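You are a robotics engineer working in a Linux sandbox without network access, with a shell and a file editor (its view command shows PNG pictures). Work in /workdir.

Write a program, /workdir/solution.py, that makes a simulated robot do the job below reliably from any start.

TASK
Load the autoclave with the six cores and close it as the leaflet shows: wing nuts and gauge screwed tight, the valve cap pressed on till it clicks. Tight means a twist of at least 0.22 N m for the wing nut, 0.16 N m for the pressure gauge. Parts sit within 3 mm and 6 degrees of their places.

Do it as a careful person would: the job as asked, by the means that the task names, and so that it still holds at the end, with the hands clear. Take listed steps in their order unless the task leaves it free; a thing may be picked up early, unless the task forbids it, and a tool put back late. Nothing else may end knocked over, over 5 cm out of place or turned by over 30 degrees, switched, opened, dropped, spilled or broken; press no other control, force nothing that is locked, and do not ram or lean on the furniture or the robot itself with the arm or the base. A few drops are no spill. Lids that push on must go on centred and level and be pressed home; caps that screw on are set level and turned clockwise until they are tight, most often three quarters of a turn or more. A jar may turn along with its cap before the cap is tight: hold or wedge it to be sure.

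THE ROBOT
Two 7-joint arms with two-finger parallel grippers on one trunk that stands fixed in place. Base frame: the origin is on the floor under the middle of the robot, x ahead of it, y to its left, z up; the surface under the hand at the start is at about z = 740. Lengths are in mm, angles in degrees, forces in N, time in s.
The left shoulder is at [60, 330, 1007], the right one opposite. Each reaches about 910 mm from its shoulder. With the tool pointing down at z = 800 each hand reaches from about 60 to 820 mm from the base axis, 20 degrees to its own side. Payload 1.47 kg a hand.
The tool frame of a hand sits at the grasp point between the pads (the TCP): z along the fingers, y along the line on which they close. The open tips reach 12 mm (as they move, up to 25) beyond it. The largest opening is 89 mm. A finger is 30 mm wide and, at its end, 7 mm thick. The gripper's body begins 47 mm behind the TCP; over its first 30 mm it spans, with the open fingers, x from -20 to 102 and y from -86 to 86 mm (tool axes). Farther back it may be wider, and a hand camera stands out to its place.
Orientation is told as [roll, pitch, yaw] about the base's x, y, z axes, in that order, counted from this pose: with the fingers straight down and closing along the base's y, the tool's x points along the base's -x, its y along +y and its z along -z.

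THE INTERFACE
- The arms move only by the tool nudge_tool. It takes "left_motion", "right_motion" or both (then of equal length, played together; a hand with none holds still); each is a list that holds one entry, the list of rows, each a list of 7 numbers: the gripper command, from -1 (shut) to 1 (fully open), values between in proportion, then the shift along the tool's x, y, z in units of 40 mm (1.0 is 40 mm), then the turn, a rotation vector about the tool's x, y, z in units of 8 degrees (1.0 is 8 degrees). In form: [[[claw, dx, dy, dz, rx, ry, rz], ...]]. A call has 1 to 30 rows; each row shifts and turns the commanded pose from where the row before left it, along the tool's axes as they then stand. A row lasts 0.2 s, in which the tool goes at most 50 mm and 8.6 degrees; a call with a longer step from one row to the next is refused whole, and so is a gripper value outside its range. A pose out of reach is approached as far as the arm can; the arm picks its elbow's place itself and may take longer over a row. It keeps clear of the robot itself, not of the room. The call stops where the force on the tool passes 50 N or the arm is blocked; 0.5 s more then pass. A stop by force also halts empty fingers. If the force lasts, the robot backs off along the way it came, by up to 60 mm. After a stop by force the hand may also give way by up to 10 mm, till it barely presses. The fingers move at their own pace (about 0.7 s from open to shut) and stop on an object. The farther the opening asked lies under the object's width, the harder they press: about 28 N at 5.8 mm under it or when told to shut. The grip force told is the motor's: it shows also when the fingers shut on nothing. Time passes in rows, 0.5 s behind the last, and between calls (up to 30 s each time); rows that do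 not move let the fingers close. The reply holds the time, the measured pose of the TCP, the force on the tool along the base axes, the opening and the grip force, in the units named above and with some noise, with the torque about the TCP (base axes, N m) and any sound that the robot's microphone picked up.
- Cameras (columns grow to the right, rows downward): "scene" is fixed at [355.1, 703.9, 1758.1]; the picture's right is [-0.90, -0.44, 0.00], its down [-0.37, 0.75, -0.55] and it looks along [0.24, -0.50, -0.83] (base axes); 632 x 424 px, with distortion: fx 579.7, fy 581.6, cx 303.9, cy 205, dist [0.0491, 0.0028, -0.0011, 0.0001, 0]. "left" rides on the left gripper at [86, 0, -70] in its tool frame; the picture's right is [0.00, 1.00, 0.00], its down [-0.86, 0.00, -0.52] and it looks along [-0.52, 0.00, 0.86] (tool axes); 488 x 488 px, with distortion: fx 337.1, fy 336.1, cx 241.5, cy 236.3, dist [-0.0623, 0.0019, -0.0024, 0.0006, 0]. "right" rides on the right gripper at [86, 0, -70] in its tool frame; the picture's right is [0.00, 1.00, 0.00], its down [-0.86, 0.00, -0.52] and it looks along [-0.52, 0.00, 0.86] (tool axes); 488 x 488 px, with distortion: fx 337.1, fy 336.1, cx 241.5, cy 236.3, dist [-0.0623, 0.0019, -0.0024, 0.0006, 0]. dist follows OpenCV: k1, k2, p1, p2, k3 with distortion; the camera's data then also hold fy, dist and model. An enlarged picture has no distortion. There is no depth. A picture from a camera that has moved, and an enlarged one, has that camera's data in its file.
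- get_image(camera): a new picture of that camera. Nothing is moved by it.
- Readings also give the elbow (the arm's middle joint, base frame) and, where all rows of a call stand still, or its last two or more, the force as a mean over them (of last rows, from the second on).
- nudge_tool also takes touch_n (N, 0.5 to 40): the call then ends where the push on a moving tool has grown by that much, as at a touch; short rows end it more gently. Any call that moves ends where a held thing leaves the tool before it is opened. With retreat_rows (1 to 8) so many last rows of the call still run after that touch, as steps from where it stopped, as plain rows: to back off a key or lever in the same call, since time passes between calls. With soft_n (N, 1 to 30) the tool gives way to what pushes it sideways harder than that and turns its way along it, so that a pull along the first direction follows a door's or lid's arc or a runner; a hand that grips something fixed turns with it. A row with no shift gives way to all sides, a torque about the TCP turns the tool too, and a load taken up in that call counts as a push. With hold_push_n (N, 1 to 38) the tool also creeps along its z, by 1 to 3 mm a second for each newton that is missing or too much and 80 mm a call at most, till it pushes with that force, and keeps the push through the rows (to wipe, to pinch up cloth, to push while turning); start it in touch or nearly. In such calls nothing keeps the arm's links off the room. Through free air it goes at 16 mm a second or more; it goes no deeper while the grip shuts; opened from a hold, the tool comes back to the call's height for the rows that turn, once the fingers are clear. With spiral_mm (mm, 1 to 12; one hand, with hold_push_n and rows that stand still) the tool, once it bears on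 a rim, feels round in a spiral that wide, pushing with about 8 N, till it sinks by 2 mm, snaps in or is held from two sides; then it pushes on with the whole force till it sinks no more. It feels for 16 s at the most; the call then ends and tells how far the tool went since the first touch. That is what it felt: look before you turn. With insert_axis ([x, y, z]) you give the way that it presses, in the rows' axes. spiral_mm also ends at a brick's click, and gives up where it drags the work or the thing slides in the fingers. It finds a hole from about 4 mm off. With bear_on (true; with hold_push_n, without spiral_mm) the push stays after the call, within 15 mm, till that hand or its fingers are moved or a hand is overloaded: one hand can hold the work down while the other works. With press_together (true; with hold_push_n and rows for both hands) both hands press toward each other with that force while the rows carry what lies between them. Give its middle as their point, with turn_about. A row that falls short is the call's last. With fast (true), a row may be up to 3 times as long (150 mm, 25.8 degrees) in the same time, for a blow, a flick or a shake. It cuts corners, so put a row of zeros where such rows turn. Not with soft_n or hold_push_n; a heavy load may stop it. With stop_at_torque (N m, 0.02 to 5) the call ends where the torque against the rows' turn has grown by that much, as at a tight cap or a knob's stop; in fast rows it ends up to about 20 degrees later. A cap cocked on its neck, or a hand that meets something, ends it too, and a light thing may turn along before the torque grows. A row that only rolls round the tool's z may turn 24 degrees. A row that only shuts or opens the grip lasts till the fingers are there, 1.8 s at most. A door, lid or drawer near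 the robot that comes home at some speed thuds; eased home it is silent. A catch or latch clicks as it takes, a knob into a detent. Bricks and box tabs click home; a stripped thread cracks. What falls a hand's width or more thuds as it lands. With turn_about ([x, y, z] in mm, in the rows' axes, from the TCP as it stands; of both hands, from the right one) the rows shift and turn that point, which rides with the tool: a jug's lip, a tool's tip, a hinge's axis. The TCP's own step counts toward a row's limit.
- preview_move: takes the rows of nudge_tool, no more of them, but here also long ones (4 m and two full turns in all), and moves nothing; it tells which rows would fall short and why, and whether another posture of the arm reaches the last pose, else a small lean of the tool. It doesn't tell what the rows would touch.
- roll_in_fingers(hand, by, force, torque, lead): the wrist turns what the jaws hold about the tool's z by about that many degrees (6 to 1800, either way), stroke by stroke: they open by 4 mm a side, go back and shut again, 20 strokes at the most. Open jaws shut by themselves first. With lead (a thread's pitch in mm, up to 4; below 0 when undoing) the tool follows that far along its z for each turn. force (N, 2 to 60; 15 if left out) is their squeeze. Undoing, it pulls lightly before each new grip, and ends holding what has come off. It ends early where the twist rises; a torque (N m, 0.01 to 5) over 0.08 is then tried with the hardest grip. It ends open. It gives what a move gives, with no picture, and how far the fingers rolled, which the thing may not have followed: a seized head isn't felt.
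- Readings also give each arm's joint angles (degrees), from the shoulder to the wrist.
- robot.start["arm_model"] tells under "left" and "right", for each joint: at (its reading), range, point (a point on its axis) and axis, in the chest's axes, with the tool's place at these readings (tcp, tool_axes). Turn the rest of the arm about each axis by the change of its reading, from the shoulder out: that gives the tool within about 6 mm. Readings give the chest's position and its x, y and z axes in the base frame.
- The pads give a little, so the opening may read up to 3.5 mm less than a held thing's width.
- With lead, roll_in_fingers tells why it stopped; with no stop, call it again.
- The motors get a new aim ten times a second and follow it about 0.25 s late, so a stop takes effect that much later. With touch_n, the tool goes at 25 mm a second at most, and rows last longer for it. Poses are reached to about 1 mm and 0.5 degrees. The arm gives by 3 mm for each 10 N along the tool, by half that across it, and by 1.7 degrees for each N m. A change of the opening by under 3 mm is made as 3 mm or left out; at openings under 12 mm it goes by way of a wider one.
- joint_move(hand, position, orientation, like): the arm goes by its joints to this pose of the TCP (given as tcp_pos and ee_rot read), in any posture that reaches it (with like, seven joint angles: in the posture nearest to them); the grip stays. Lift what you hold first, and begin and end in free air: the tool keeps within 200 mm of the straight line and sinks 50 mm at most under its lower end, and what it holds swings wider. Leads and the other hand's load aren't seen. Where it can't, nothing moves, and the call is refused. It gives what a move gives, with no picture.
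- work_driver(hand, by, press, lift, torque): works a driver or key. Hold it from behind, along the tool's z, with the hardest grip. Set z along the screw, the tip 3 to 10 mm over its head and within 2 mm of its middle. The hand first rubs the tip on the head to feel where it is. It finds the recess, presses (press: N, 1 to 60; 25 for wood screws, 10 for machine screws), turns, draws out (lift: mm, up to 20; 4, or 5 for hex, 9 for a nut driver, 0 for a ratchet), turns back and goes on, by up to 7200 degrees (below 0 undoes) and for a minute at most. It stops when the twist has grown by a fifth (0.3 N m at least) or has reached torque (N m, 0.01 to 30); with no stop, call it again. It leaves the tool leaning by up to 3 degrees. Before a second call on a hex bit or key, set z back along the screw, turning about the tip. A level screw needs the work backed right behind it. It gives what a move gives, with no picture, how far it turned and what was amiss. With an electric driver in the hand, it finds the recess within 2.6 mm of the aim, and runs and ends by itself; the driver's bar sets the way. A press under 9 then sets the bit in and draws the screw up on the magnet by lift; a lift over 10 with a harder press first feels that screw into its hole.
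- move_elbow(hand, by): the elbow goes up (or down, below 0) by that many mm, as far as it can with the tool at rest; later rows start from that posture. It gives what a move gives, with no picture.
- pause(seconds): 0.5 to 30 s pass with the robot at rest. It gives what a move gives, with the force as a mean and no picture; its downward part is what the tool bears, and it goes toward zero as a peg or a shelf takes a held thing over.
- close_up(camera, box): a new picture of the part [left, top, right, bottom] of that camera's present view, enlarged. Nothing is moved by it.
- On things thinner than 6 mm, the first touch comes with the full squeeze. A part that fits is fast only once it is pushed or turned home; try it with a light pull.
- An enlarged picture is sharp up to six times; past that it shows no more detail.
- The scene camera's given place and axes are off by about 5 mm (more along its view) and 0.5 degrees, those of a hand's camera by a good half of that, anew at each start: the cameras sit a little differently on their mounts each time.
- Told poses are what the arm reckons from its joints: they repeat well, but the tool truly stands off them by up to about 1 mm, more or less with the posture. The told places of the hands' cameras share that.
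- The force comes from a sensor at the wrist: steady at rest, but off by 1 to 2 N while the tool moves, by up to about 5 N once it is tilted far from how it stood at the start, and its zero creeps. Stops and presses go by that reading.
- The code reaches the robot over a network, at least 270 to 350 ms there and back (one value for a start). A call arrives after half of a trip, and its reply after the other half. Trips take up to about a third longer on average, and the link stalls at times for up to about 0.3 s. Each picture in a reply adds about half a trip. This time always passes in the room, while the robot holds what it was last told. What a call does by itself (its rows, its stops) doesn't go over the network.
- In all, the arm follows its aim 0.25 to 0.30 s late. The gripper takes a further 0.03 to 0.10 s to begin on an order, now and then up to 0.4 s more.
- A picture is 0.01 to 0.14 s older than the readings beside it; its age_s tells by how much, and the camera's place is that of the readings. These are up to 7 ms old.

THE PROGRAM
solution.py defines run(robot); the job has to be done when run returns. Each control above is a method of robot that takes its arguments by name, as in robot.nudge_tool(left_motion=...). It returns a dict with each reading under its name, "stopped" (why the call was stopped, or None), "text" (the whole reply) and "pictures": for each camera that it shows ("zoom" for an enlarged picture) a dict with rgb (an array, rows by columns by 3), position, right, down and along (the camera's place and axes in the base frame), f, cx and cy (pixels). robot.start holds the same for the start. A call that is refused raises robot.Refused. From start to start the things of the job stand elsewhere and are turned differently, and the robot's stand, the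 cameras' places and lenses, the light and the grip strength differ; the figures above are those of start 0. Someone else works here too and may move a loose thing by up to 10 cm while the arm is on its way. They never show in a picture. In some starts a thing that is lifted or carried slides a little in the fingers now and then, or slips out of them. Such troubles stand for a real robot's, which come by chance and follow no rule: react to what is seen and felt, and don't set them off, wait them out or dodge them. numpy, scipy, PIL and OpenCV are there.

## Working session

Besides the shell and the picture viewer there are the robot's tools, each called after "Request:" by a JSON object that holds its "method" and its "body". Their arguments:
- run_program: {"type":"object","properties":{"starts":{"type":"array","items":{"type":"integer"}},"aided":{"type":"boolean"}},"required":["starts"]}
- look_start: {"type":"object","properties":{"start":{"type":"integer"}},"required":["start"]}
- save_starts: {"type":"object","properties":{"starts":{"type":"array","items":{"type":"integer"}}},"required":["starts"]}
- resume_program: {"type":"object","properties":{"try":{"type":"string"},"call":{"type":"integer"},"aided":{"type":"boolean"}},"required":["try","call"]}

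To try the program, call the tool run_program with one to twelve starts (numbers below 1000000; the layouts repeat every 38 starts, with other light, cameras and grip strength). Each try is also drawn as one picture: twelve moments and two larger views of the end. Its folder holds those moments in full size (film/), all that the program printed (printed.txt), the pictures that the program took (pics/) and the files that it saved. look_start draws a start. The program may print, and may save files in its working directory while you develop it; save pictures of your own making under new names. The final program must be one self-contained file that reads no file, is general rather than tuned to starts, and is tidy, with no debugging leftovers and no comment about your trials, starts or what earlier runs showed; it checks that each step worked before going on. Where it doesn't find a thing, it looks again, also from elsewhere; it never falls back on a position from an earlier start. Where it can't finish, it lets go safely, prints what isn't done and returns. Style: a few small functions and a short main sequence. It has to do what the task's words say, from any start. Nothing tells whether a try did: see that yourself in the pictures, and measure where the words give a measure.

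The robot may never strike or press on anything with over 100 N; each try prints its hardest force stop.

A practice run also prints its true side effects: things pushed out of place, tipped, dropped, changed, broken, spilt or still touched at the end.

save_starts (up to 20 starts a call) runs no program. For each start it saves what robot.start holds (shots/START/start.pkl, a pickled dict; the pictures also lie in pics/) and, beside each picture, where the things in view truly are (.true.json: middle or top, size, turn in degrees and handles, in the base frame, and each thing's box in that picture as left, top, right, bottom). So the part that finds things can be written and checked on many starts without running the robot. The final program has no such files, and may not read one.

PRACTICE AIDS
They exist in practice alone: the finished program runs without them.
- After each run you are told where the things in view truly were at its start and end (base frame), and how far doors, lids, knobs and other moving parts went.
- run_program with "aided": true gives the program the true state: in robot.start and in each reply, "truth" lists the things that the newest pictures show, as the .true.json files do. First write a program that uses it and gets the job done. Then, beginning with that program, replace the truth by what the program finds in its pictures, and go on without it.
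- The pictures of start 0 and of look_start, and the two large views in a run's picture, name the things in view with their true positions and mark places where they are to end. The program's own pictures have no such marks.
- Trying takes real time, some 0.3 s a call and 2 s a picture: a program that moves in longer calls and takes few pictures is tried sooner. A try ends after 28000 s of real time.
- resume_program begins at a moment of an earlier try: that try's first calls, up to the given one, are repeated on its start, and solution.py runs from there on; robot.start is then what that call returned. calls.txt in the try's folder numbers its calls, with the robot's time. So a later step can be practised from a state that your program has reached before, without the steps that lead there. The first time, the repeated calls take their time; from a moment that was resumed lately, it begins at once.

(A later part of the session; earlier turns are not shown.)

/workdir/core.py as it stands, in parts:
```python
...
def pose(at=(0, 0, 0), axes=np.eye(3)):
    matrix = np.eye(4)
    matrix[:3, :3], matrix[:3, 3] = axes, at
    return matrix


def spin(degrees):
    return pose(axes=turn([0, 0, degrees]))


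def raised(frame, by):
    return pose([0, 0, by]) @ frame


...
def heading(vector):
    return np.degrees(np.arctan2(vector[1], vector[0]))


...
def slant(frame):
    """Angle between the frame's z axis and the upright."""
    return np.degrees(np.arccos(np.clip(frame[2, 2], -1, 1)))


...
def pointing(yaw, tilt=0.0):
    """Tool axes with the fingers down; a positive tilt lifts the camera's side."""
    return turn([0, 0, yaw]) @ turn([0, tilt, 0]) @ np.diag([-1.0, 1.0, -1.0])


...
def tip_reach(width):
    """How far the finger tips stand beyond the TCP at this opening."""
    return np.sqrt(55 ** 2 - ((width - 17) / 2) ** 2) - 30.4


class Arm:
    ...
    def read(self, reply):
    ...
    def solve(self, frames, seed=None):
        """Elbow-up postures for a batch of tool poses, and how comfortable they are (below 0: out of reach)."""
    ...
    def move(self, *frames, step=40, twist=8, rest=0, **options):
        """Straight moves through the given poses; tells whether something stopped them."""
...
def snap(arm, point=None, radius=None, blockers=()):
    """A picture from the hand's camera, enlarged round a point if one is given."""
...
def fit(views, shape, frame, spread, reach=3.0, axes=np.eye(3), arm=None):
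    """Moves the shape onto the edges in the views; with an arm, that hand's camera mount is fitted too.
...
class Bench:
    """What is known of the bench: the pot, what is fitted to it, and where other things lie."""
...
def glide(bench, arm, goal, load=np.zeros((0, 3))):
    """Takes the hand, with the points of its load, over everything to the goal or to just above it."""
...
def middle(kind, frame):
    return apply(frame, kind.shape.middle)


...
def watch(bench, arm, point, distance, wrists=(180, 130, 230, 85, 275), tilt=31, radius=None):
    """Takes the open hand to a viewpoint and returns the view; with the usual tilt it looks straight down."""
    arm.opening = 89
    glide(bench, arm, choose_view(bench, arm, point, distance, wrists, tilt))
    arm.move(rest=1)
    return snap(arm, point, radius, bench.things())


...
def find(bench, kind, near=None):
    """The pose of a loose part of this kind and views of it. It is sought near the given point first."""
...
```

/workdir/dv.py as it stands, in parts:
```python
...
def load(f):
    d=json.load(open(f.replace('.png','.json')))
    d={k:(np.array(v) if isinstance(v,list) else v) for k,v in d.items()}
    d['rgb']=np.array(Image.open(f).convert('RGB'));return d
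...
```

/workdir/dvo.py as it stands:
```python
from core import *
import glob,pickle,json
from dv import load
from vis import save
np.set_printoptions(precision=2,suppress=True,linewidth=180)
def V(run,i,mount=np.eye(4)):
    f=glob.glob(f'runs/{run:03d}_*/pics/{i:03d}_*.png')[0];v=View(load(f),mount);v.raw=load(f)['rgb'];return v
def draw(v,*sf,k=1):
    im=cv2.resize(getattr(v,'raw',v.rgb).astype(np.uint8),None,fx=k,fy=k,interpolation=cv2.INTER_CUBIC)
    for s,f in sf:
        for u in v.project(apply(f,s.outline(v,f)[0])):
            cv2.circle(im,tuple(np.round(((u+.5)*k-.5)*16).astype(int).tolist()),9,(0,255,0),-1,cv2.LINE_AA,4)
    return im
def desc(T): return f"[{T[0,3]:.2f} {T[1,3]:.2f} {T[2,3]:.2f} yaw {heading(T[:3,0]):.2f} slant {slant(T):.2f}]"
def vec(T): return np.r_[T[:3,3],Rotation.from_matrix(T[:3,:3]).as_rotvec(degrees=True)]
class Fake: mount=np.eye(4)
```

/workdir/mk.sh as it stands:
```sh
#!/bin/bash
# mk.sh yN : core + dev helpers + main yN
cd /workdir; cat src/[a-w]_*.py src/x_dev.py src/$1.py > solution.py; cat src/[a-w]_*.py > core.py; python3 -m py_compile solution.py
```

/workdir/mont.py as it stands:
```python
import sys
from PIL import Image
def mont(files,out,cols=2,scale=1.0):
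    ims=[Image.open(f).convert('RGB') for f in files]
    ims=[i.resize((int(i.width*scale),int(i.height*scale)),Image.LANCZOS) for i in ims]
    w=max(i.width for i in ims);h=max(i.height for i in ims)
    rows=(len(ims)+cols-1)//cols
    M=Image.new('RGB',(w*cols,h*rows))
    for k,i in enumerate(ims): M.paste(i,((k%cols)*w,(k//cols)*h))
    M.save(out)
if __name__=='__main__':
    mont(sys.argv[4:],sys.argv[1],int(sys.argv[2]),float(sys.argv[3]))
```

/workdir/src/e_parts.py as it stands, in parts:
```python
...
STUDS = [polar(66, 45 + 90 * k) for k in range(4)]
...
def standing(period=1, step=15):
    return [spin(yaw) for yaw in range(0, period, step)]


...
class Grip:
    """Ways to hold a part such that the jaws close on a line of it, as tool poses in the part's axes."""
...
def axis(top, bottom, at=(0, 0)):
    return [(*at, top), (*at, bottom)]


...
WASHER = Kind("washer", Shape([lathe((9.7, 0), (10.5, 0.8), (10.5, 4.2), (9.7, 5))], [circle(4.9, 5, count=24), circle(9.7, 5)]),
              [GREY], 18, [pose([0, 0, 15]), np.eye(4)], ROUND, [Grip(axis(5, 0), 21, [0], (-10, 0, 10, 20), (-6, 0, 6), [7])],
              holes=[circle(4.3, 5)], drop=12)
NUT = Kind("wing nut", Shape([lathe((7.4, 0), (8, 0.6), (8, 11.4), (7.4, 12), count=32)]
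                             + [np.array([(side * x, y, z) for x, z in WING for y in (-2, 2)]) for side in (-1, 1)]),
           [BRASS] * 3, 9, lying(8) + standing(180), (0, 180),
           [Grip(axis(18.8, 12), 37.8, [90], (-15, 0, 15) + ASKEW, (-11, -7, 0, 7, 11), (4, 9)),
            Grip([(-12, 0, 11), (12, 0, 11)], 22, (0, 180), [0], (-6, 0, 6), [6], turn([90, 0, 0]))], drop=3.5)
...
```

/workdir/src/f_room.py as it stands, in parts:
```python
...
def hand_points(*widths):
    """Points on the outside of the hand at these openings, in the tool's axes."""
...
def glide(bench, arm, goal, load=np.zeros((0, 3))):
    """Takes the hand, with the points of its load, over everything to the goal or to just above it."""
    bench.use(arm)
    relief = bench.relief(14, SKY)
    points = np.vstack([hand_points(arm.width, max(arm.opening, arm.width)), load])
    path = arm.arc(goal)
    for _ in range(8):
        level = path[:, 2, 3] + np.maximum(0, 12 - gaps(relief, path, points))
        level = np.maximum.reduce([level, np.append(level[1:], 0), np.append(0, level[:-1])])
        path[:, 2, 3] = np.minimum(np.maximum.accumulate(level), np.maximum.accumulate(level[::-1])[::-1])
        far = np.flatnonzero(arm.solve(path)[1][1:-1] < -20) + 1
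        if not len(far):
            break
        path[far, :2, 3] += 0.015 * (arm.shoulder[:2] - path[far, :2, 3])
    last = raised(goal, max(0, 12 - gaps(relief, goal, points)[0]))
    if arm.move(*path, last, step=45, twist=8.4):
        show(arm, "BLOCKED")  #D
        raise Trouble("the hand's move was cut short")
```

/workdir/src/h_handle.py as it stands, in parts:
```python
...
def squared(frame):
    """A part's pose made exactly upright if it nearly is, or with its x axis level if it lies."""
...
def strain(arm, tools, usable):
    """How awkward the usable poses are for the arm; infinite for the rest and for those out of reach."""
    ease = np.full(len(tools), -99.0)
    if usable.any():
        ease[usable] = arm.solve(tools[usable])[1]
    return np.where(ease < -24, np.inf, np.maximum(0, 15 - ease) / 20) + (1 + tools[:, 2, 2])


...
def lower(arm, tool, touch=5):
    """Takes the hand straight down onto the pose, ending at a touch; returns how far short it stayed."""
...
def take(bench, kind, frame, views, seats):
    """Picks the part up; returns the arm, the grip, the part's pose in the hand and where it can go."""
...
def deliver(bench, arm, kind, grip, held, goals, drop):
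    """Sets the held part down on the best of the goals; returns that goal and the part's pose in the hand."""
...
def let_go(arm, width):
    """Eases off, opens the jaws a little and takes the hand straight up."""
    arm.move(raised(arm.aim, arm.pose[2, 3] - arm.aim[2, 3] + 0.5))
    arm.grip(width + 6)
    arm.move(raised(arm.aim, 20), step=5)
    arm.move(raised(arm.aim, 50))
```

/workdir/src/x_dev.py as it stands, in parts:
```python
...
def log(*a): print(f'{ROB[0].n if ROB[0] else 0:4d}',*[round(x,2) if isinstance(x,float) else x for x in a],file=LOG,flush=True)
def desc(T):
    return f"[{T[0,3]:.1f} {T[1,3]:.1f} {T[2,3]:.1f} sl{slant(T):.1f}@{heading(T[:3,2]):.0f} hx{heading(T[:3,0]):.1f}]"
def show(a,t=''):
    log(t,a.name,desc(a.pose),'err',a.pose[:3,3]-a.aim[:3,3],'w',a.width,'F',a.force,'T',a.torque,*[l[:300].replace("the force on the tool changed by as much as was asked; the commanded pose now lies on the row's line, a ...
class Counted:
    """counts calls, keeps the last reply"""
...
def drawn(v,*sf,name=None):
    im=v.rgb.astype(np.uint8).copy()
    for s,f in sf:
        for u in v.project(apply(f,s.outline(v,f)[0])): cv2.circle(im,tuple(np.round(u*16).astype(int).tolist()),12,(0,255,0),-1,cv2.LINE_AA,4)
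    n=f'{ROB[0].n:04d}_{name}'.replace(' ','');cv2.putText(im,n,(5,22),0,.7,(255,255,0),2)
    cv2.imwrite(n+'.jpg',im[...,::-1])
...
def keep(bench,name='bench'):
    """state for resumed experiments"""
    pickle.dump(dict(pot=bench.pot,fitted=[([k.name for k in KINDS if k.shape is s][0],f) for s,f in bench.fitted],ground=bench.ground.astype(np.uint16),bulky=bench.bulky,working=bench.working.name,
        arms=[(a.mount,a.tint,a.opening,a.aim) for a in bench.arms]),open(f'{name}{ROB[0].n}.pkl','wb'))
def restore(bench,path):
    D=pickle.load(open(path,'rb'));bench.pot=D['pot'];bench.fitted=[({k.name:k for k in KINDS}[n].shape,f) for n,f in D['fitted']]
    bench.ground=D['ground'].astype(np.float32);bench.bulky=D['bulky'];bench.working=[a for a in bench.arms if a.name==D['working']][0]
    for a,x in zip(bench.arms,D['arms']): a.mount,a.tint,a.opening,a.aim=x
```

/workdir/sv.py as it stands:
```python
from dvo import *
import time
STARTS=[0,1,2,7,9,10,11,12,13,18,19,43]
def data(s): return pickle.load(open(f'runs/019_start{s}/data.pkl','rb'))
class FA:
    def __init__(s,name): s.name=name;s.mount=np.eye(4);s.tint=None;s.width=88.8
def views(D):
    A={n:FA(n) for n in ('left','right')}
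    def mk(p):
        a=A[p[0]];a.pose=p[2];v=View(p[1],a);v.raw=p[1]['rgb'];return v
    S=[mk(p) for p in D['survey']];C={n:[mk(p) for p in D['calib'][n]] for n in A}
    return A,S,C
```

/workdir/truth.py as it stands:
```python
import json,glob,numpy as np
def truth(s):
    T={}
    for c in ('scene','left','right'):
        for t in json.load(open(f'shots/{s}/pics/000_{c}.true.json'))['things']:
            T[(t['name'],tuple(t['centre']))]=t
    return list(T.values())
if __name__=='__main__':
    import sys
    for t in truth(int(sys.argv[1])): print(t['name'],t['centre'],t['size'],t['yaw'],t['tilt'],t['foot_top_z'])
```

Request:
{"method": "run_program", "body": {"starts": [0]}}

```text
start 0: the program ran to its end; ended at 496 s after 296 calls; force stops 1, the hardest at 62 N; side effects: none; picture: runs/022_start0/film.png
truly, at the start (base frame, mm): lower carrier middle [702.0, 234.0, 779.0], turned 91.0 degrees; core shelf middle [563.0, 230.0, 754.0], turned -80.0 degrees; concrete core middle [428.0, 194.0, 752.0], turned -5.0 degrees; concrete core middle [394.0, 127.0, 752.0], turned 60.0 degrees; concrete core middle [764.0, 63.0, 752.0], turned -125.0 degrees; concrete core middle [496.0, 324.0, 752.0], turned 135.0 degrees; concrete core middle [356.0, 270.0, 752.0], turned 90.0 degrees; concrete core middle [487.0, 398.0, 752.0], turned -171.0 degrees; red seal middle [672.0, 415.0, 744.0], turned -92.0 degrees; autoclave lid middle [734.0, -139.0, 760.0], turned 88.0 degrees; thick washer middle [435.0, -113.0, 757.0], turned -98.0 degrees; thick washer middle [428.0, -163.0, 757.0], turned -98.0 degrees; thick washer middle [421.0, -212.0, 757.0], turned -98.0 degrees; thick washer middle [413.0, -262.0, 757.0], turned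 -98.0 degrees; wing nut middle [382.0, 57.0, 748.0], turned 174.0 degrees; wing nut middle [426.0, -48.0, 748.0], turned 67.0 degrees
truly, at the end (base frame, mm): lower carrier middle [702.0, 234.0, 779.0], turned 91.0 degrees; core shelf middle [563.0, 230.0, 754.0], turned -80.0 degrees; concrete core middle [428.0, 194.0, 752.0], turned -5.0 degrees; concrete core middle [394.0, 127.0, 752.0], turned 60.0 degrees; concrete core middle [764.0, 63.0, 752.0], turned -125.0 degrees; concrete core middle [496.0, 324.0, 752.0], turned 135.0 degrees; concrete core middle [356.0, 270.0, 752.0], turned 90.0 degrees; concrete core middle [487.0, 398.0, 752.0], turned -171.0 degrees; red seal middle [548.0, 60.0, 844.0], turned 133.0 degrees; autoclave lid middle [548.0, 59.0, 868.0], turned -90.0 degrees; thick washer middle [595.0, 14.0, 856.0], turned 29.0 degrees; thick washer middle [502.0, 107.0, 856.0], turned -85.0 degrees; thick washer middle [594.0, 107.0, 856.0], turned -73.0 degrees; thick washer middle [502.0, 13.0, 856.0], turned -83.0 degrees; wing nut middle [382.0, 57.0, 748.0], turned 174.0 degrees; wing nut middle [426.0, -48.0, 748.0], turned 67.0 degrees
```

```bash
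cd /workdir && grep -vE "  pot|inspect" runs/022_start0/log.txt | tail -48 | cut -c1-230; grep -n -i "force" runs/022_start0/calls.txt | head -5; head -5 runs/022_start0/calls.txt | cut -c1-200; ls runs/022_start0/*.pkl
```

```text
 107   hover [734.4 -140.0 739.4 sl0.2@-20 hx88.3] 0.77
 110   down right [733.6 -139.6 778.2 sl179.9@163 hx118.3] err [-0.81  0.32 -0.7 ] w 33.6 F [-0.5 -0.2  0.3] T [ 0.04 -0.08  0.01] clock: 177.2
 111   shut right [733.7 -139.4 778.3 sl179.9@118 hx118.3] err [-0.71  0.52 -0.6 ] w 21.6 F [-0.01  0.07  0.64] T [-0.05  0.18  0.01] clock: 178.4
 115   in hand [-0.9 0.4 38.9 sl179.9@0 hx29.9] -> [-0.4 -0.2 43.5 sl179.5@-17 hx33.4] 0.77
 119   in hand [-0.4 -0.2 43.5 sl179.5@-17 hx33.4] -> [-0.4 -0.3 43.5 sl179.5@-18 hx33.4] 0.72
 123   set: rise -3.0 short 3.0 part [548.0 59.9 848.3 sl0.3@0 hx-89.6] goal [548.5 59.9 848.3 sl0.1@-28 hx-89.7] right [548.0 59.6 891.8 sl179.7@-75 hx-56.2] err [-0.3   0.06  0.  ] w 21.6 F [-0.6 -0.6 -4.4] T [ 0.04 -0.1  -0.02]
 130   check lid [548.1 59.4 847.5 sl0.7@170 hx-89.9] goal [548.5 59.9 848.3 sl0.1@-28 hx-89.7] 0.86
 136   fit [420.8 -212.9 756.5 sl0.4@-35 hx3.5] 0.84
 136 plan washer left cost 0.52 of 24 direct tool [428.3 -207.9 776.3 sl170.0@-147 hx33.5] in part [-9.0 0.0 19.8 sl170.0@0 hx180.0]
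 141   hover [421.5 -212.5 756.7 sl0.8@1 hx4.1] 0.87
 144   down left [428.7 -207.4 774.0 sl170.4@-147 hx33.6] err [-0.25  0.15 -2.45] w 33.2 F [0.1 0.4 0.1] T [-0.06  0.01  0.02] clock: 236.0
 145   shut left [428.7 -207.5 774.5 sl170.4@-147 hx33.5] err [-0.25  0.05 -1.95] w 20.8 F [0.07 0.35 0.33] T [-0.04  0.01  0.01] clock: 237.7
 149   in hand [-5.7 0.2 19.1 sl170.4@-179 hx-180.0] -> [-5.7 1.4 19.7 sl170.7@-180 hx-178.7] 0.87
 153   set: rise 5.9 short -0.7 part [595.3 106.0 859.8 sl0.3@-94 hx-119.8] goal [595.0 106.0 854.6 sl0.2@-29 hx-119.8] left [598.3 114.3 878.3 sl171.0@-120 hx61.5] err [ 0.31 -0.05 -0.66] w 20.8 F [2.2 0.9 0.4] T [-0.04 -0.08  0.
 160   check washer [593.2 106.0 855.5 sl1.2@-161 hx-118.5] goal [595.0 106.0 854.6 sl0.2@-29 hx-119.8] 0.71
 167     level [428.3 -163.6 756.8 sl0.4@-27 hx-0.1] 0.74 loose [0.34, 0.35, 0.34, 0.39, 0.42, 0.43, 0.82, 0.82, 0.82, 0.82, 0.46, 0.34, 0.83, 0.82, 0.82, 0.82, 0.82, 0.33]
 167   fit [428.3 -163.6 756.8 sl0.4@-27 hx-0.1] 0.74
 167 plan washer left cost 0.41 of 24 direct tool [418.2 -169.4 777.7 sl160.0@30 hx29.9] in part [11.6 0.0 20.9 sl160.0@180 hx180.0]
 170 BLOCKED left [501.2 -5.4 879.7 sl160.8@43 hx32.0] err [0. 0. 0.] w 38.0 F [ 0.4  4.6 -1.5] T [-0.03  0.04  0.02] clock: 284.2 stopped in row 23 (left hand): the force on the tool passed its limit at 62 N (the readings are fro
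 170 TROUBLE the hand's move was cut short
 179     level [428.3 -163.3 756.7 sl0.4@-25 hx0.3] 0.76 loose [0.32, 0.35, 0.34, 0.34, 0.37, 0.44, 0.84, 0.84, 0.84, 0.84, 0.5, 0.33, 0.84, 0.84, 0.84, 0.84, 0.84, 0.32]
 179   fit [428.3 -163.3 756.7 sl0.4@-25 hx0.3] 0.76
 179 plan washer left cost 0.43 of 24 direct tool [425.3 -152.1 777.7 sl160.0@-75 hx-74.7] in part [11.6 0.0 21.0 sl160.0@180 hx180.0]
 184   hover [426.9 -163.4 756.8 sl0.5@-49 hx0.2] 0.76
 187   down left [424.1 -152.2 777.6 sl160.1@-74 hx-74.5] err [ 0.32 -0.03 -0.17] w 32.3 F [ 0.2  0.3 -0.2] T [-0.05  0.02  0.  ] clock: 321.4
 188   shut left [424.1 -152.2 777.6 sl160.1@-74 hx-74.5] err [ 0.32 -0.03 -0.17] w 19.1 F [ 0.24  0.37 -0.29] T [-0.06  0.02  0.  ] clock: 322.6
 192   in hand [3.7 0.4 23.5 sl160.1@-1 hx-179.7] -> [5.0 1.7 22.5 sl160.2@-9 hx177.3] 0.67
 196   set: rise 4.5 short -0.5 part [501.0 105.1 858.4 sl0.4@-48 hx120.3] goal [500.7 105.7 854.5 sl0.2@-25 hx120.3] left [495.9 116.1 878.1 sl160.6@-54 hx-63.3] err [ 0.32 -0.72 -0.54] w 19.1 F [ 0.2  0.  -0.6] T [-0.02  0.01  0
 203   check washer [500.5 106.1 855.4 sl1.2@36 hx120.2] goal [500.7 105.7 854.5 sl0.2@-25 hx120.3] 0.82
 210   fit [413.8 -262.3 756.9 sl0.3@-36 hx1.6] 0.81
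 210 plan washer left cost 0.44 of 24 direct tool [403.9 -268.4 777.7 sl160.0@32 hx31.6] in part [11.6 0.0 20.9 sl160.0@180 hx-180.0]
 216   hover [413.3 -262.6 757.0 sl0.5@-5 hx1.6] 0.76
 219   down left [404.3 -268.7 777.3 sl160.0@32 hx31.6] err [ 0.95  0.03 -0.53] w 33.2 F [ 0.   0.4 -0.4] T [-0.05 -0.02  0.01] clock: 376.7
 220   shut left [404.2 -268.7 777.3 sl160.0@32 hx31.6] err [ 0.85  0.03 -0.53] w 20.8 F [ 0.2   0.19 -0.36] T [-0.01 -0.01  0.03] clock: 377.9
 224   in hand [3.3 -0.4 22.8 sl160.0@-0 hx-179.9] -> [4.0 1.2 23.1 sl161.2@0 hx178.7] 0.59
 228   set: rise 3.2 short -0.5 part [502.1 12.7 857.1 sl0.3@-65 hx-134.6] goal [501.1 12.5 854.3 sl0.2@-28 hx-134.8] left [493.3 5.7 877.7 sl161.1@45 hx44.1] err [ 1.08  0.14 -0.47] w 20.8 F [ 0.4  0.1 -0.7] T [0.   0.04 0.03] cl
 235   check washer [500.6 12.9 855.4 sl1.7@51 hx-134.5] goal [501.1 12.5 854.3 sl0.2@-28 hx-134.8] 0.9
 242   fit [435.2 -113.9 756.9 sl0.4@-23 hx0.2] 0.8
 242 plan washer right cost 0.46 of 24 direct tool [425.2 -119.7 777.7 sl160.0@30 hx30.2] in part [11.6 0.0 20.8 sl160.0@180 hx-180.0]
 245   hover [435.0 -113.6 757.0 sl0.5@-3 hx-0.0] 0.79
 248   down right [425.3 -119.6 777.6 sl159.9@30 hx30.2] err [ 0.32 -0.19 -0.19] w 32.8 F [-0.9 -0.3  0.4] T [ 0.03 -0.1  -0.01] clock: 425.9
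 249   shut right [425.2 -119.6 777.6 sl159.9@30 hx30.1] err [ 0.22 -0.19 -0.19] w 20.8 F [-1.   -0.33  0.2 ] T [ 0.04 -0.13  0.  ] clock: 427.1
 253   in hand [3.8 -0.3 23.4 sl159.9@-0 hx179.9] -> [4.5 -0.6 22.3 sl160.5@3 hx-179.2] 0.7
 257   set: rise 5.7 short -0.8 part [595.0 13.2 859.3 sl0.6@-4 hx-29.9] goal [594.9 13.0 854.3 sl0.2@-31 hx-29.9] right [605.5 7.7 878.8 sl160.0@149 hx151.1] err [ 0.21  0.2  -0.76] w 20.8 F [-3.2 -2.4  0.9] T [ 0.06 -0.02  0.  ]
 264   check washer [594.6 13.3 855.8 sl1.7@72 hx-30.8] goal [594.9 13.0 854.3 sl0.2@-31 hx-29.9] 0.83
 296 wing nut [array([ 557.65, -106.44,  748.  ]), array([382.51,  57.  , 748.  ]), array([ 506.51, -379.  ,  748.  ]), array([427.92, -52.99, 748.  ]), array([613.92, -78.99, 750.95]), array([598.32, 226.95, 748.  ]), array([566.
 296 gauge [array([ 610.51, -101.  ,  751.  ]), array([ 571.98, -380.81,  775.5 ]), array([ 404.64, -350.91,  775.5 ]), array([764.64,  63.09, 775.5 ]), array([394.51, 119.  , 775.5 ]), array([430.32, 672.95, 775.5 ]), array([ 571
 296 valve cap [array([693.92,  85.01, 753.  ]), array([430.32, 256.95, 751.  ]), array([393.92, 349.01, 751.  ]), array([1024.22,  -16.85,  751.  ]), array([852.32, 556.95, 753.  ])]
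1 3.7 s joint_move
2 7.5 s joint_move
3 8.5 s nudge_tool
4 8.8 s close_up
5 11.1 s joint_move
runs/022_start0/bench296.pkl
runs/022_start0/views.pkl
```

```bash
cd /workdir && cat > t3.py <<'EOF'
from sv import *
import core
core.log=print;core.desc=desc
exec(open('src/x_dev.py').read().split('def keep')[1].join(['def keep','']))
class Rb: start=pickle.load(open('shots/0/start.pkl','rb'));Refused=Exception
b=Bench(Rb);restore(b,'runs/022_start0/bench296.pkl');b.fitted=b.fitted[:3]
a=b.arms[0];b.working=a;a.aim=pose([330,480,1020],pointing(210));a.opening=33;a.width=88.8
goal=pose([418.2,-169.4,777.7],pointing(209.9,20));print(goal[:3,2],heading(goal[:3,0]),heading(goal[:3,2]))
def mv(*fr,**k):
    J,E=a.solve(np.array(fr))
    for f,j,e in zip(fr,J,E): print(f[:3,3],round(heading(f[:3,1])-90),round(slant(f)),j.round(),e.round())
a.move=mv;glide(b,a,goal)
EOF
python3 t3.py; sed -n 165,172p runs/022_start0/calls.txt; grep BLOCKED runs/022_start0/log.txt
```

```text
[ 0.3   0.17 -0.94] 29.899999999999984 29.899999999999984
[ 330.  480. 1020.] -150 180 [-29. -33.  -0. 138.   0.  75.   1.] 38.0
[ 350.08  468.85 1020.  ] -150 179 [-26. -32.  -0. 137.  -0.  73.   4.] 39.0
[ 369.77  455.8  1009.9 ] -150 178 [-22. -29.  -0. 138.  -0.  70.   8.] 38.0
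[388.89 440.85 999.81] -150 178 [-18. -27.  -0. 138.  -1.  67.  12.] 38.0
[407.3  424.04 989.71] -150 177 [-15. -25.  -0. 138.  -1.  64.  16.] 38.0
[424.84 405.39 979.62] -150 176 [-11. -22.  -0. 138.  -2.  61.  20.] 38.0
[441.34 384.95 969.52] -150 175 [ -7. -20.  -0. 138.  -2.  58.  24.] 38.0
[456.66 362.78 959.42] -150 174 [ -3. -17.  -0. 137.  -3.  55.  28.] 39.0
[470.66 338.95 949.33] -150 173 [  0. -14.  -0. 136.  -4.  52.  33.] 40.0
[483.17 313.55 939.23] -150 172 [  4. -11.  -0. 135.  -5.  50.  37.] 41.0
[494.07 286.66 929.14] -150 172 [  8.  -8.  -0. 134.  -7.  47.  42.] 42.0
[503.22 258.4  919.04] -150 171 [ 12.  -5.  -0. 133.  -8.  46.  47.] 43.0
[510.49 228.87 915.14] -150 170 [ 15.  -3.  -0. 131. -10.  45.  52.] 45.0
[515.77 198.21 915.14] -150 169 [ 19.  -0.  -0. 128. -12.  45.  57.] 48.0
[518.95 166.56 915.14] -150 168 [ 23.   2.  -0. 126. -13.  46.  61.] 50.0
[519.92 134.04 915.14] -150 168 [ 27.   5.  -0. 123. -14.  47.  66.] 53.0
[518.59 100.83 915.14] -150 167 [ 31.   7.  -0. 120. -16.  48.  70.] 56.0
[514.89  67.09 915.14] -150 166 [ 35.  10.  -0. 116. -17.  49.  75.] 60.0
[508.74  32.97 900.52] -150 165 [ 38.  13.  -0. 114. -19.  49.  80.] 60.0
[500.09  -1.35 881.09] -150 164 [ 42.  18.  -0. 111. -20.  48.  85.] 60.0
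[488.89 -35.68 877.98] -150 163 [ 46.  21.  -0. 107. -21.  50.  89.] 60.0
[475.12 -69.84 873.59] -150 162 [ 50.  24.  -0. 103. -22.  52.  93.] 57.0
[ 458.74 -103.64  845.72] -150 162 [ 53.  29.  -0. 100. -23.  51.  98.] 52.0
[ 439.77 -136.89  845.72] -150 161 [ 57.  32.  -0.  95. -24.  54. 101.] 49.0
[ 418.2  -169.4   845.72] -150 160 [ 61.  35.  -0.  90. -24.  58. 104.] 46.0
[ 418.2  -169.4   845.72] -150 160 [ 61.  35.  -0.  90. -24.  58. 104.] 46.0
165 271.6 s nudge_tool
166 272.7 s nudge_tool
167 272.9 s close_up
168 276.4 s nudge_tool
169 278.5 s joint_move
170 284.2 s nudge_tool
171 286.3 s nudge_tool
172 287.5 s nudge_tool
 170 BLOCKED left [501.2 -5.4 879.7 sl160.8@43 hx32.0] err [0. 0. 0.] w 38.0 F [ 0.4  4.6 -1.5] T [-0.03  0.04  0.02] clock: 284.2 stopped in row 23 (left hand): the force on the tool passed its limit at 62 N (the readings are from after the stop); the commanded pose is now the measured one
```

```bash
cd /workdir && python3 truth.py 0 | awk '!s[$1$2]++' && python3 - <<'EOF'
p='src/f_room.py';s=open(p).read()
s=s.replace("hand_points(arm.width, max(arm.opening, arm.width))","hand_points(*np.linspace(0, max(arm.opening, arm.width), 3))")
open(p,'w').write(s)
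p='src/h_handle.py';s=open(p).read()
s=s.replace("+ (1 + tools[:, 2, 2])","+ 2 * (1 + tools[:, 2, 2])")
open(p,'w').write(s)
p='src/e_parts.py';s=open(p).read()
s=s.replace("[Grip(axis(5, 0), 21, [0], (-10, 0, 10, 20), (-6, 0, 6), [7])]","[Grip(axis(5, -4), 21, [0], (-10, 0, 10, 20), (-6, 0, 6), [5])]")
open(p,'w').write(s)
EOF
cat > src/y3.py <<'EOF'


def run(robot):
    robot=Counted(robot);bench=Bench(robot);restore(bench,'/workdir/runs/022_start0/bench296.pkl')
    kind=NUT;seats=bench.pot@pose(STUDS[2]+[0,0,19])@np.array(standing(360))
    frame,views=find(bench,kind,np.array([557,-106,748.]))
    arm,grip,held,goals=take(bench,kind,frame,views,seats)
    goal,held=deliver(bench,arm,kind,grip,held,goals,20)
    drawn(snap(arm,middle(kind,arm.pose@held),35),(kind.shape,arm.pose@held),name='set')
    keep(bench);pickle.dump((held,goal),open('held.pkl','wb'));now=arm.pose@held
    let_go(arm,grip.width)
    V=[watch(bench,arm,middle(kind,now),180,(w,),t,40) for w,t in ((120,-10),(240,-10))]
    now,sh=fit(V,kind.shape,now,(2,2,3,8,8,8),4);log('after',desc(now),sh)
    for v in V: drawn(v,(kind.shape,now),name=f'after{id(v)%1000}')
    F=best=max([squared(now)@spin(y)@pose([0,0,15.4])@pose(axes=pointing(90))@pose([0,0,9-tip_reach(38)]) for y in (0,180)],key=lambda F:(heading(F[:3,1])-90-heading(F[:3,3]-arm.shoulder))%360 if 130<(heading(F[:3,1])-90-heading(F[:3,3]-arm.shoulder))%360<310 else 0)
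    F[:2,3]=goal[:2,3]
    arm.opening=48;glide(bench,arm,F);lower(arm,F);show(arm,'down');arm.grip(0);show(arm,'shut');keep(bench)
    for k in range(4):
        arm.move(arm.aim@spin(30),twist=10,stop_at_torque=0.15,rest=2);show(arm,f'turn{k}')
    drawn(snap(arm,middle(kind,now),35),name='turned')
EOF
./mk.sh y3
```

```text
lower carrier [702.0, 234.0, 779.0] [93.0, 93.0, 78.0] 91.0 0 [740.0, 818.0]
core shelf [563.0, 230.0, 754.0] [93.0, 93.0, 28.0] -80.0 0 [740.0, 768.0]
concrete core [428.0, 194.0, 752.0] [28.0, 28.0, 24.0] -5.0 0 [740.0, 764.0]
red seal [672.0, 415.0, 744.0] [118.0, 118.0, 8.0] -92.0 0 [740.0, 748.0]
autoclave lid [734.0, -139.0, 760.0] [121.0, 121.0, 41.0] 88.0 0 [740.0, 781.0]
thick washer [435.0, -113.0, 757.0] [21.0, 21.0, 5.0] -98.0 0 [755.0, 760.0]
wing nut [382.0, 57.0, 748.0] [38.0, 16.0, 22.0] 174.0 90 [740.0, 756.0]
```

Request:
{"method": "resume_program", "body": {"try": "022_start0", "call": 296}}

```text
start 0: the program ran to its end; ended at 574 s after 42 calls; force stops 1, the hardest at 62 N; side effects: clave nut3 is still touched; picture: runs/023_start0/film.png
truly, at the start (base frame, mm): lower carrier middle [702.0, 234.0, 779.0], turned 91.0 degrees; core shelf middle [563.0, 230.0, 754.0], turned -80.0 degrees; concrete core middle [428.0, 194.0, 752.0], turned -5.0 degrees; concrete core middle [394.0, 127.0, 752.0], turned 60.0 degrees; concrete core middle [764.0, 63.0, 752.0], turned -125.0 degrees; concrete core middle [496.0, 324.0, 752.0], turned 135.0 degrees; concrete core middle [356.0, 270.0, 752.0], turned 90.0 degrees; concrete core middle [487.0, 398.0, 752.0], turned -171.0 degrees; red seal middle [672.0, 415.0, 744.0], turned -92.0 degrees; autoclave lid middle [734.0, -139.0, 760.0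], turned 88.0 degrees; thick washer middle [435.0, -113.0, 757.0], turned -98.0 degrees; thick washer middle [428.0, -163.0, 757.0], turned -98.0 degrees; thick washer middle [421.0, -212.0, 757.0], turned -98.0 degrees; thick washer middle [413.0, -262.0, 757.0], turned -98.0 degrees; wing nut middle [382.0, 57.0, 748.0], turned 174.0 degrees; wing nut middle [426.0, -48.0, 748.0], turned 67.0 degrees
truly, at the end (base frame, mm): lower carrier middle [702.0, 234.0, 779.0], turned 91.0 degrees; core shelf middle [563.0, 230.0, 754.0], turned -80.0 degrees; concrete core middle [428.0, 194.0, 752.0], turned -5.0 degrees; concrete core middle [394.0, 127.0, 752.0], turned 60.0 degrees; concrete core middle [764.0, 63.0, 752.0], turned -125.0 degrees; concrete core middle [496.0, 324.0, 752.0], turned 135.0 degrees; concrete core middle [356.0, 270.0, 752.0], turned 90.0 degrees; concrete core middle [487.0, 398.0, 752.0], turned -171.0 degrees; red seal middle [548.0, 60.0, 844.0], turned 133.0 degrees; autoclave lid middle [548.0, 59.0, 868.0], turned -90.0 degrees; thick washer middle [595.0, 14.0, 856.0], turned 29.0 degrees; thick washer middle [502.0, 107.0, 856.0], turned -85.0 degrees; thick washer middle [594.0, 107.0, 856.0], turned -73.0 degrees; thick washer middle [502.0, 13.0, 856.0], turned -83.0 degrees; wing nut middle [382.0, 57.0, 748.0], turned 174.0 degrees; wing nut middle [426.0, -48.0, 748.0], turned 67.0 degrees
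```

```bash
cd /workdir/runs/023_start0 && cut -c1-330 log.txt; rm -f ../../v/a.png;  python3 ../../mont.py ../../v/a.png 4 0.5 *.jpg
```

```text
   3 inspect wing nut [ 557. -106.  748.] score 0.82 [568.0 -107.0 748.0 sl90.0@180 hx-90.0]
   6   fit [567.0 -107.5 748.4 sl90.2@179 hx-91.4] 0.86
   6 plan wing nut left cost 1.21 of 88 direct tool [546.0 -107.0 769.4 sl144.8@-1 hx-1.4] in part [0.0 -21.1 20.9 sl125.0@90 hx-90.0]
  11   hover [566.5 -108.3 748.2 sl90.0@179 hx-90.9] 0.86
  14   down left [545.5 -107.9 769.6 sl145.0@-2 hx-1.4] err [-0.03 -0.04  0.27] w 49.6 F [ 0.4  0.4 -0.5] T [-0.06 -0.01  0.  ] clock: 526.9
  15   shut left [545.5 -108.0 769.8 sl144.9@-2 hx-1.4] err [-0.03 -0.14  0.47] w 38.0 F [ 0.47  0.31 -0.5 ] T [-0.05 -0.01  0.01] clock: 528.1
  19   in hand [4.8 -0.2 29.7 sl124.9@180 hx-90.0] -> [5.3 -0.5 31.0 sl126.1@178 hx-91.9] 0.81
  20   pot [546.6 59.6 839.7 sl0.2@-8 hx0.2] 0.89
  22   set: rise -3.0 short 10.2 part [500.6 13.4 866.0 sl0.1@-115 hx-74.6] goal [500.1 12.8 858.8 sl0.2@-8 hx-74.8] left [479.4 8.2 888.6 sl126.1@15 hx-167.9] err [0.46 0.49 0.  ] w 38.0 F [2.8 1.  0.2] T [-0.02 -0.08  0.01] clock: 541.4 stopped in row 3 (left hand): TOUCH
  33 after [500.7 11.9 866.1 sl0.8@54 hx-75.6] 0.59
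  36 down left [499.5 12.8 896.2 sl179.9@149 hx14.4] err [-0.64 -0.04  0.09] w 48.1 F [ 0.1  0.4 -0.5] T [-0.07  0.    0.03] clock: 564.2
  37 shut left [499.4 13.0 896.2 sl179.9@149 hx14.4] err [-0.74  0.16  0.09] w 38.0 F [ 0.19  0.53 -0.45] T [-0.09  0.    0.03] clock: 566.0
  38 turn0 left [499.6 14.2 896.3 sl179.8@138 hx-15.7] err [-0.54  1.36  0.19] w 38.0 F [-0.96  2.99  0.06] T [-0.15  0.02  0.05] clock: 567.8
  39 turn1 left [499.9 14.8 896.2 sl179.6@120 hx-45.5] err [-0.24  1.96  0.09] w 38.0 F [-1.01  5.45  0.85] T [-0.08  0.09  0.05] clock: 569.6
  40 turn2 left [500.8 15.2 895.9 sl179.9@59 hx-75.5] err [ 0.66  2.36 -0.21] w 38.0 F [1.01 5.03 0.05] T [0.   0.07 0.06] clock: 571.5
  41 turn3 left [501.7 15.2 895.8 sl179.7@56 hx-105.5] err [ 1.56  2.36 -0.31] w 38.0 F [ 2.95  3.64 -0.45] T [-0.08  0.01  0.06] clock: 573.3
```

View /workdir/v/a.png

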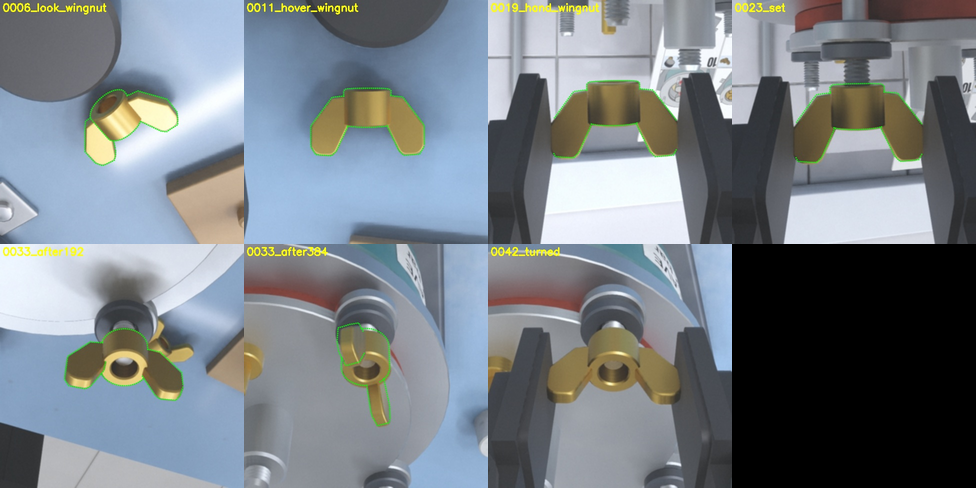

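```bash
cd /workdir && cat > src/y4.py <<'EOF'


def psi(a): return (heading(a.aim[:3,1])-90-heading(a.aim[:3,3]-a.shoulder))%360
def run(robot):
    robot=Counted(robot);bench=Bench(robot);restore(bench,'/workdir/runs/023_start0/bench37.pkl');arm=bench.working
    arm.move(rest=3);show(arm,f'psi {psi(arm):.0f}')
    held,goal=pickle.load(open('/workdir/runs/023_start0/held.pkl','rb'));now=raised(goal,7)
    total=0
    for k in range(12):
        amount=psi(arm)-90
        p0=psi(arm)
        st=arm.move(*[arm.aim@spin(amount*f) for f in (.5,1)],twist=12,stop_at_torque=0.12,rest=2);total+=p0-psi(arm);show(arm,f'turn{k} total {total:.0f}')
        if st: break
        arm.grip(48);show(arm,'open')
        arm.move(*[arm.aim@spin(-90*f) for f in (1,2)],twist=23.5,rest=1)
        f=fit([snap(arm,middle(NUT,now),35)],NUT.shape,pose([*goal[:2,3],now[2,3]])@spin(heading(arm.aim[:3,1])),(.01,.01,2,.1,.1,5),3);log('nut',desc(f[0]),f[1]);now=f[0]
        arm.move(raised(arm.aim,now[2,3]+30-arm.aim[2,3]))
        arm.grip(0);show(arm,'shut')
    keep(bench)
    arm.move(rest=4);show(arm,'rest')
    for k in range(14):
        if psi(arm)<40:break
        arm.move(arm.aim@spin(3),twist=1.5,rest=3);show(arm,f'more {psi(arm):.1f}')
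    arm.grip(48);show(arm,'open');drawn(snap(arm,middle(NUT,now),35),name='end')
EOF
./mk.sh y4
```

```text
(no output)
```

Request:
{"method": "resume_program", "body": {"try": "023_start0", "call": 37}}

```text
start 0: the program ran to its end; ended at 221 s after 90 calls; force stops 0; side effects: none; picture: runs/024_start0/film.png
truly, at the start (base frame, mm): lower carrier middle [702.0, 234.0, 779.0], turned 91.0 degrees; core shelf middle [563.0, 230.0, 754.0], turned -80.0 degrees; concrete core middle [428.0, 194.0, 752.0], turned -5.0 degrees; concrete core middle [394.0, 127.0, 752.0], turned 60.0 degrees; concrete core middle [764.0, 63.0, 752.0], turned -125.0 degrees; concrete core middle [496.0, 324.0, 752.0], turned 135.0 degrees; concrete core middle [356.0, 270.0, 752.0], turned 90.0 degrees; concrete core middle [487.0, 398.0, 752.0], turned -171.0 degrees; red seal middle [672.0, 415.0, 744.0], turned -92.0 degrees; autoclave lid middle [734.0, -139.0, 760.0], turned 88.0 degrees; thick washer middle [435.0, -113.0, 757.0], turned -98.0 degrees; thick washer middle [428.0, -163.0, 757.0], turned -98.0 degrees; thick washer middle [421.0, -212.0, 757.0], turned -98.0 degrees; thick washer middle [413.0, -262.0, 757.0], turned -98.0 degrees; wing nut middle [382.0, 57.0, 748.0], turned 174.0 degrees; wing nut middle [426.0, -48.0, 748.0], turned 67.0 degrees
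truly, at the end (base frame, mm): lower carrier middle [702.0, 234.0, 779.0], turned 91.0 degrees; core shelf middle [563.0, 230.0, 754.0], turned -80.0 degrees; concrete core middle [428.0, 194.0, 752.0], turned -5.0 degrees; concrete core middle [394.0, 127.0, 752.0], turned 60.0 degrees; concrete core middle [764.0, 63.0, 752.0], turned -125.0 degrees; concrete core middle [496.0, 324.0, 752.0], turned 135.0 degrees; concrete core middle [356.0, 270.0, 752.0], turned 90.0 degrees; concrete core middle [487.0, 398.0, 752.0], turned -171.0 degrees; red seal middle [672.0, 415.0, 744.0], turned -92.0 degrees; autoclave lid middle [734.0, -139.0, 760.0], turned 88.0 degrees; thick washer middle [435.0, -113.0, 757.0], turned -98.0 degrees; thick washer middle [428.0, -163.0, 757.0], turned -98.0 degrees; thick washer middle [421.0, -212.0, 757.0], turned -98.0 degrees; thick washer middle [413.0, -262.0, 757.0], turned -98.0 degrees; wing nut middle [382.0, 57.0, 748.0], turned 174.0 degrees; wing nut middle [426.0, -48.0, 748.0], turned 67.0 degrees
```

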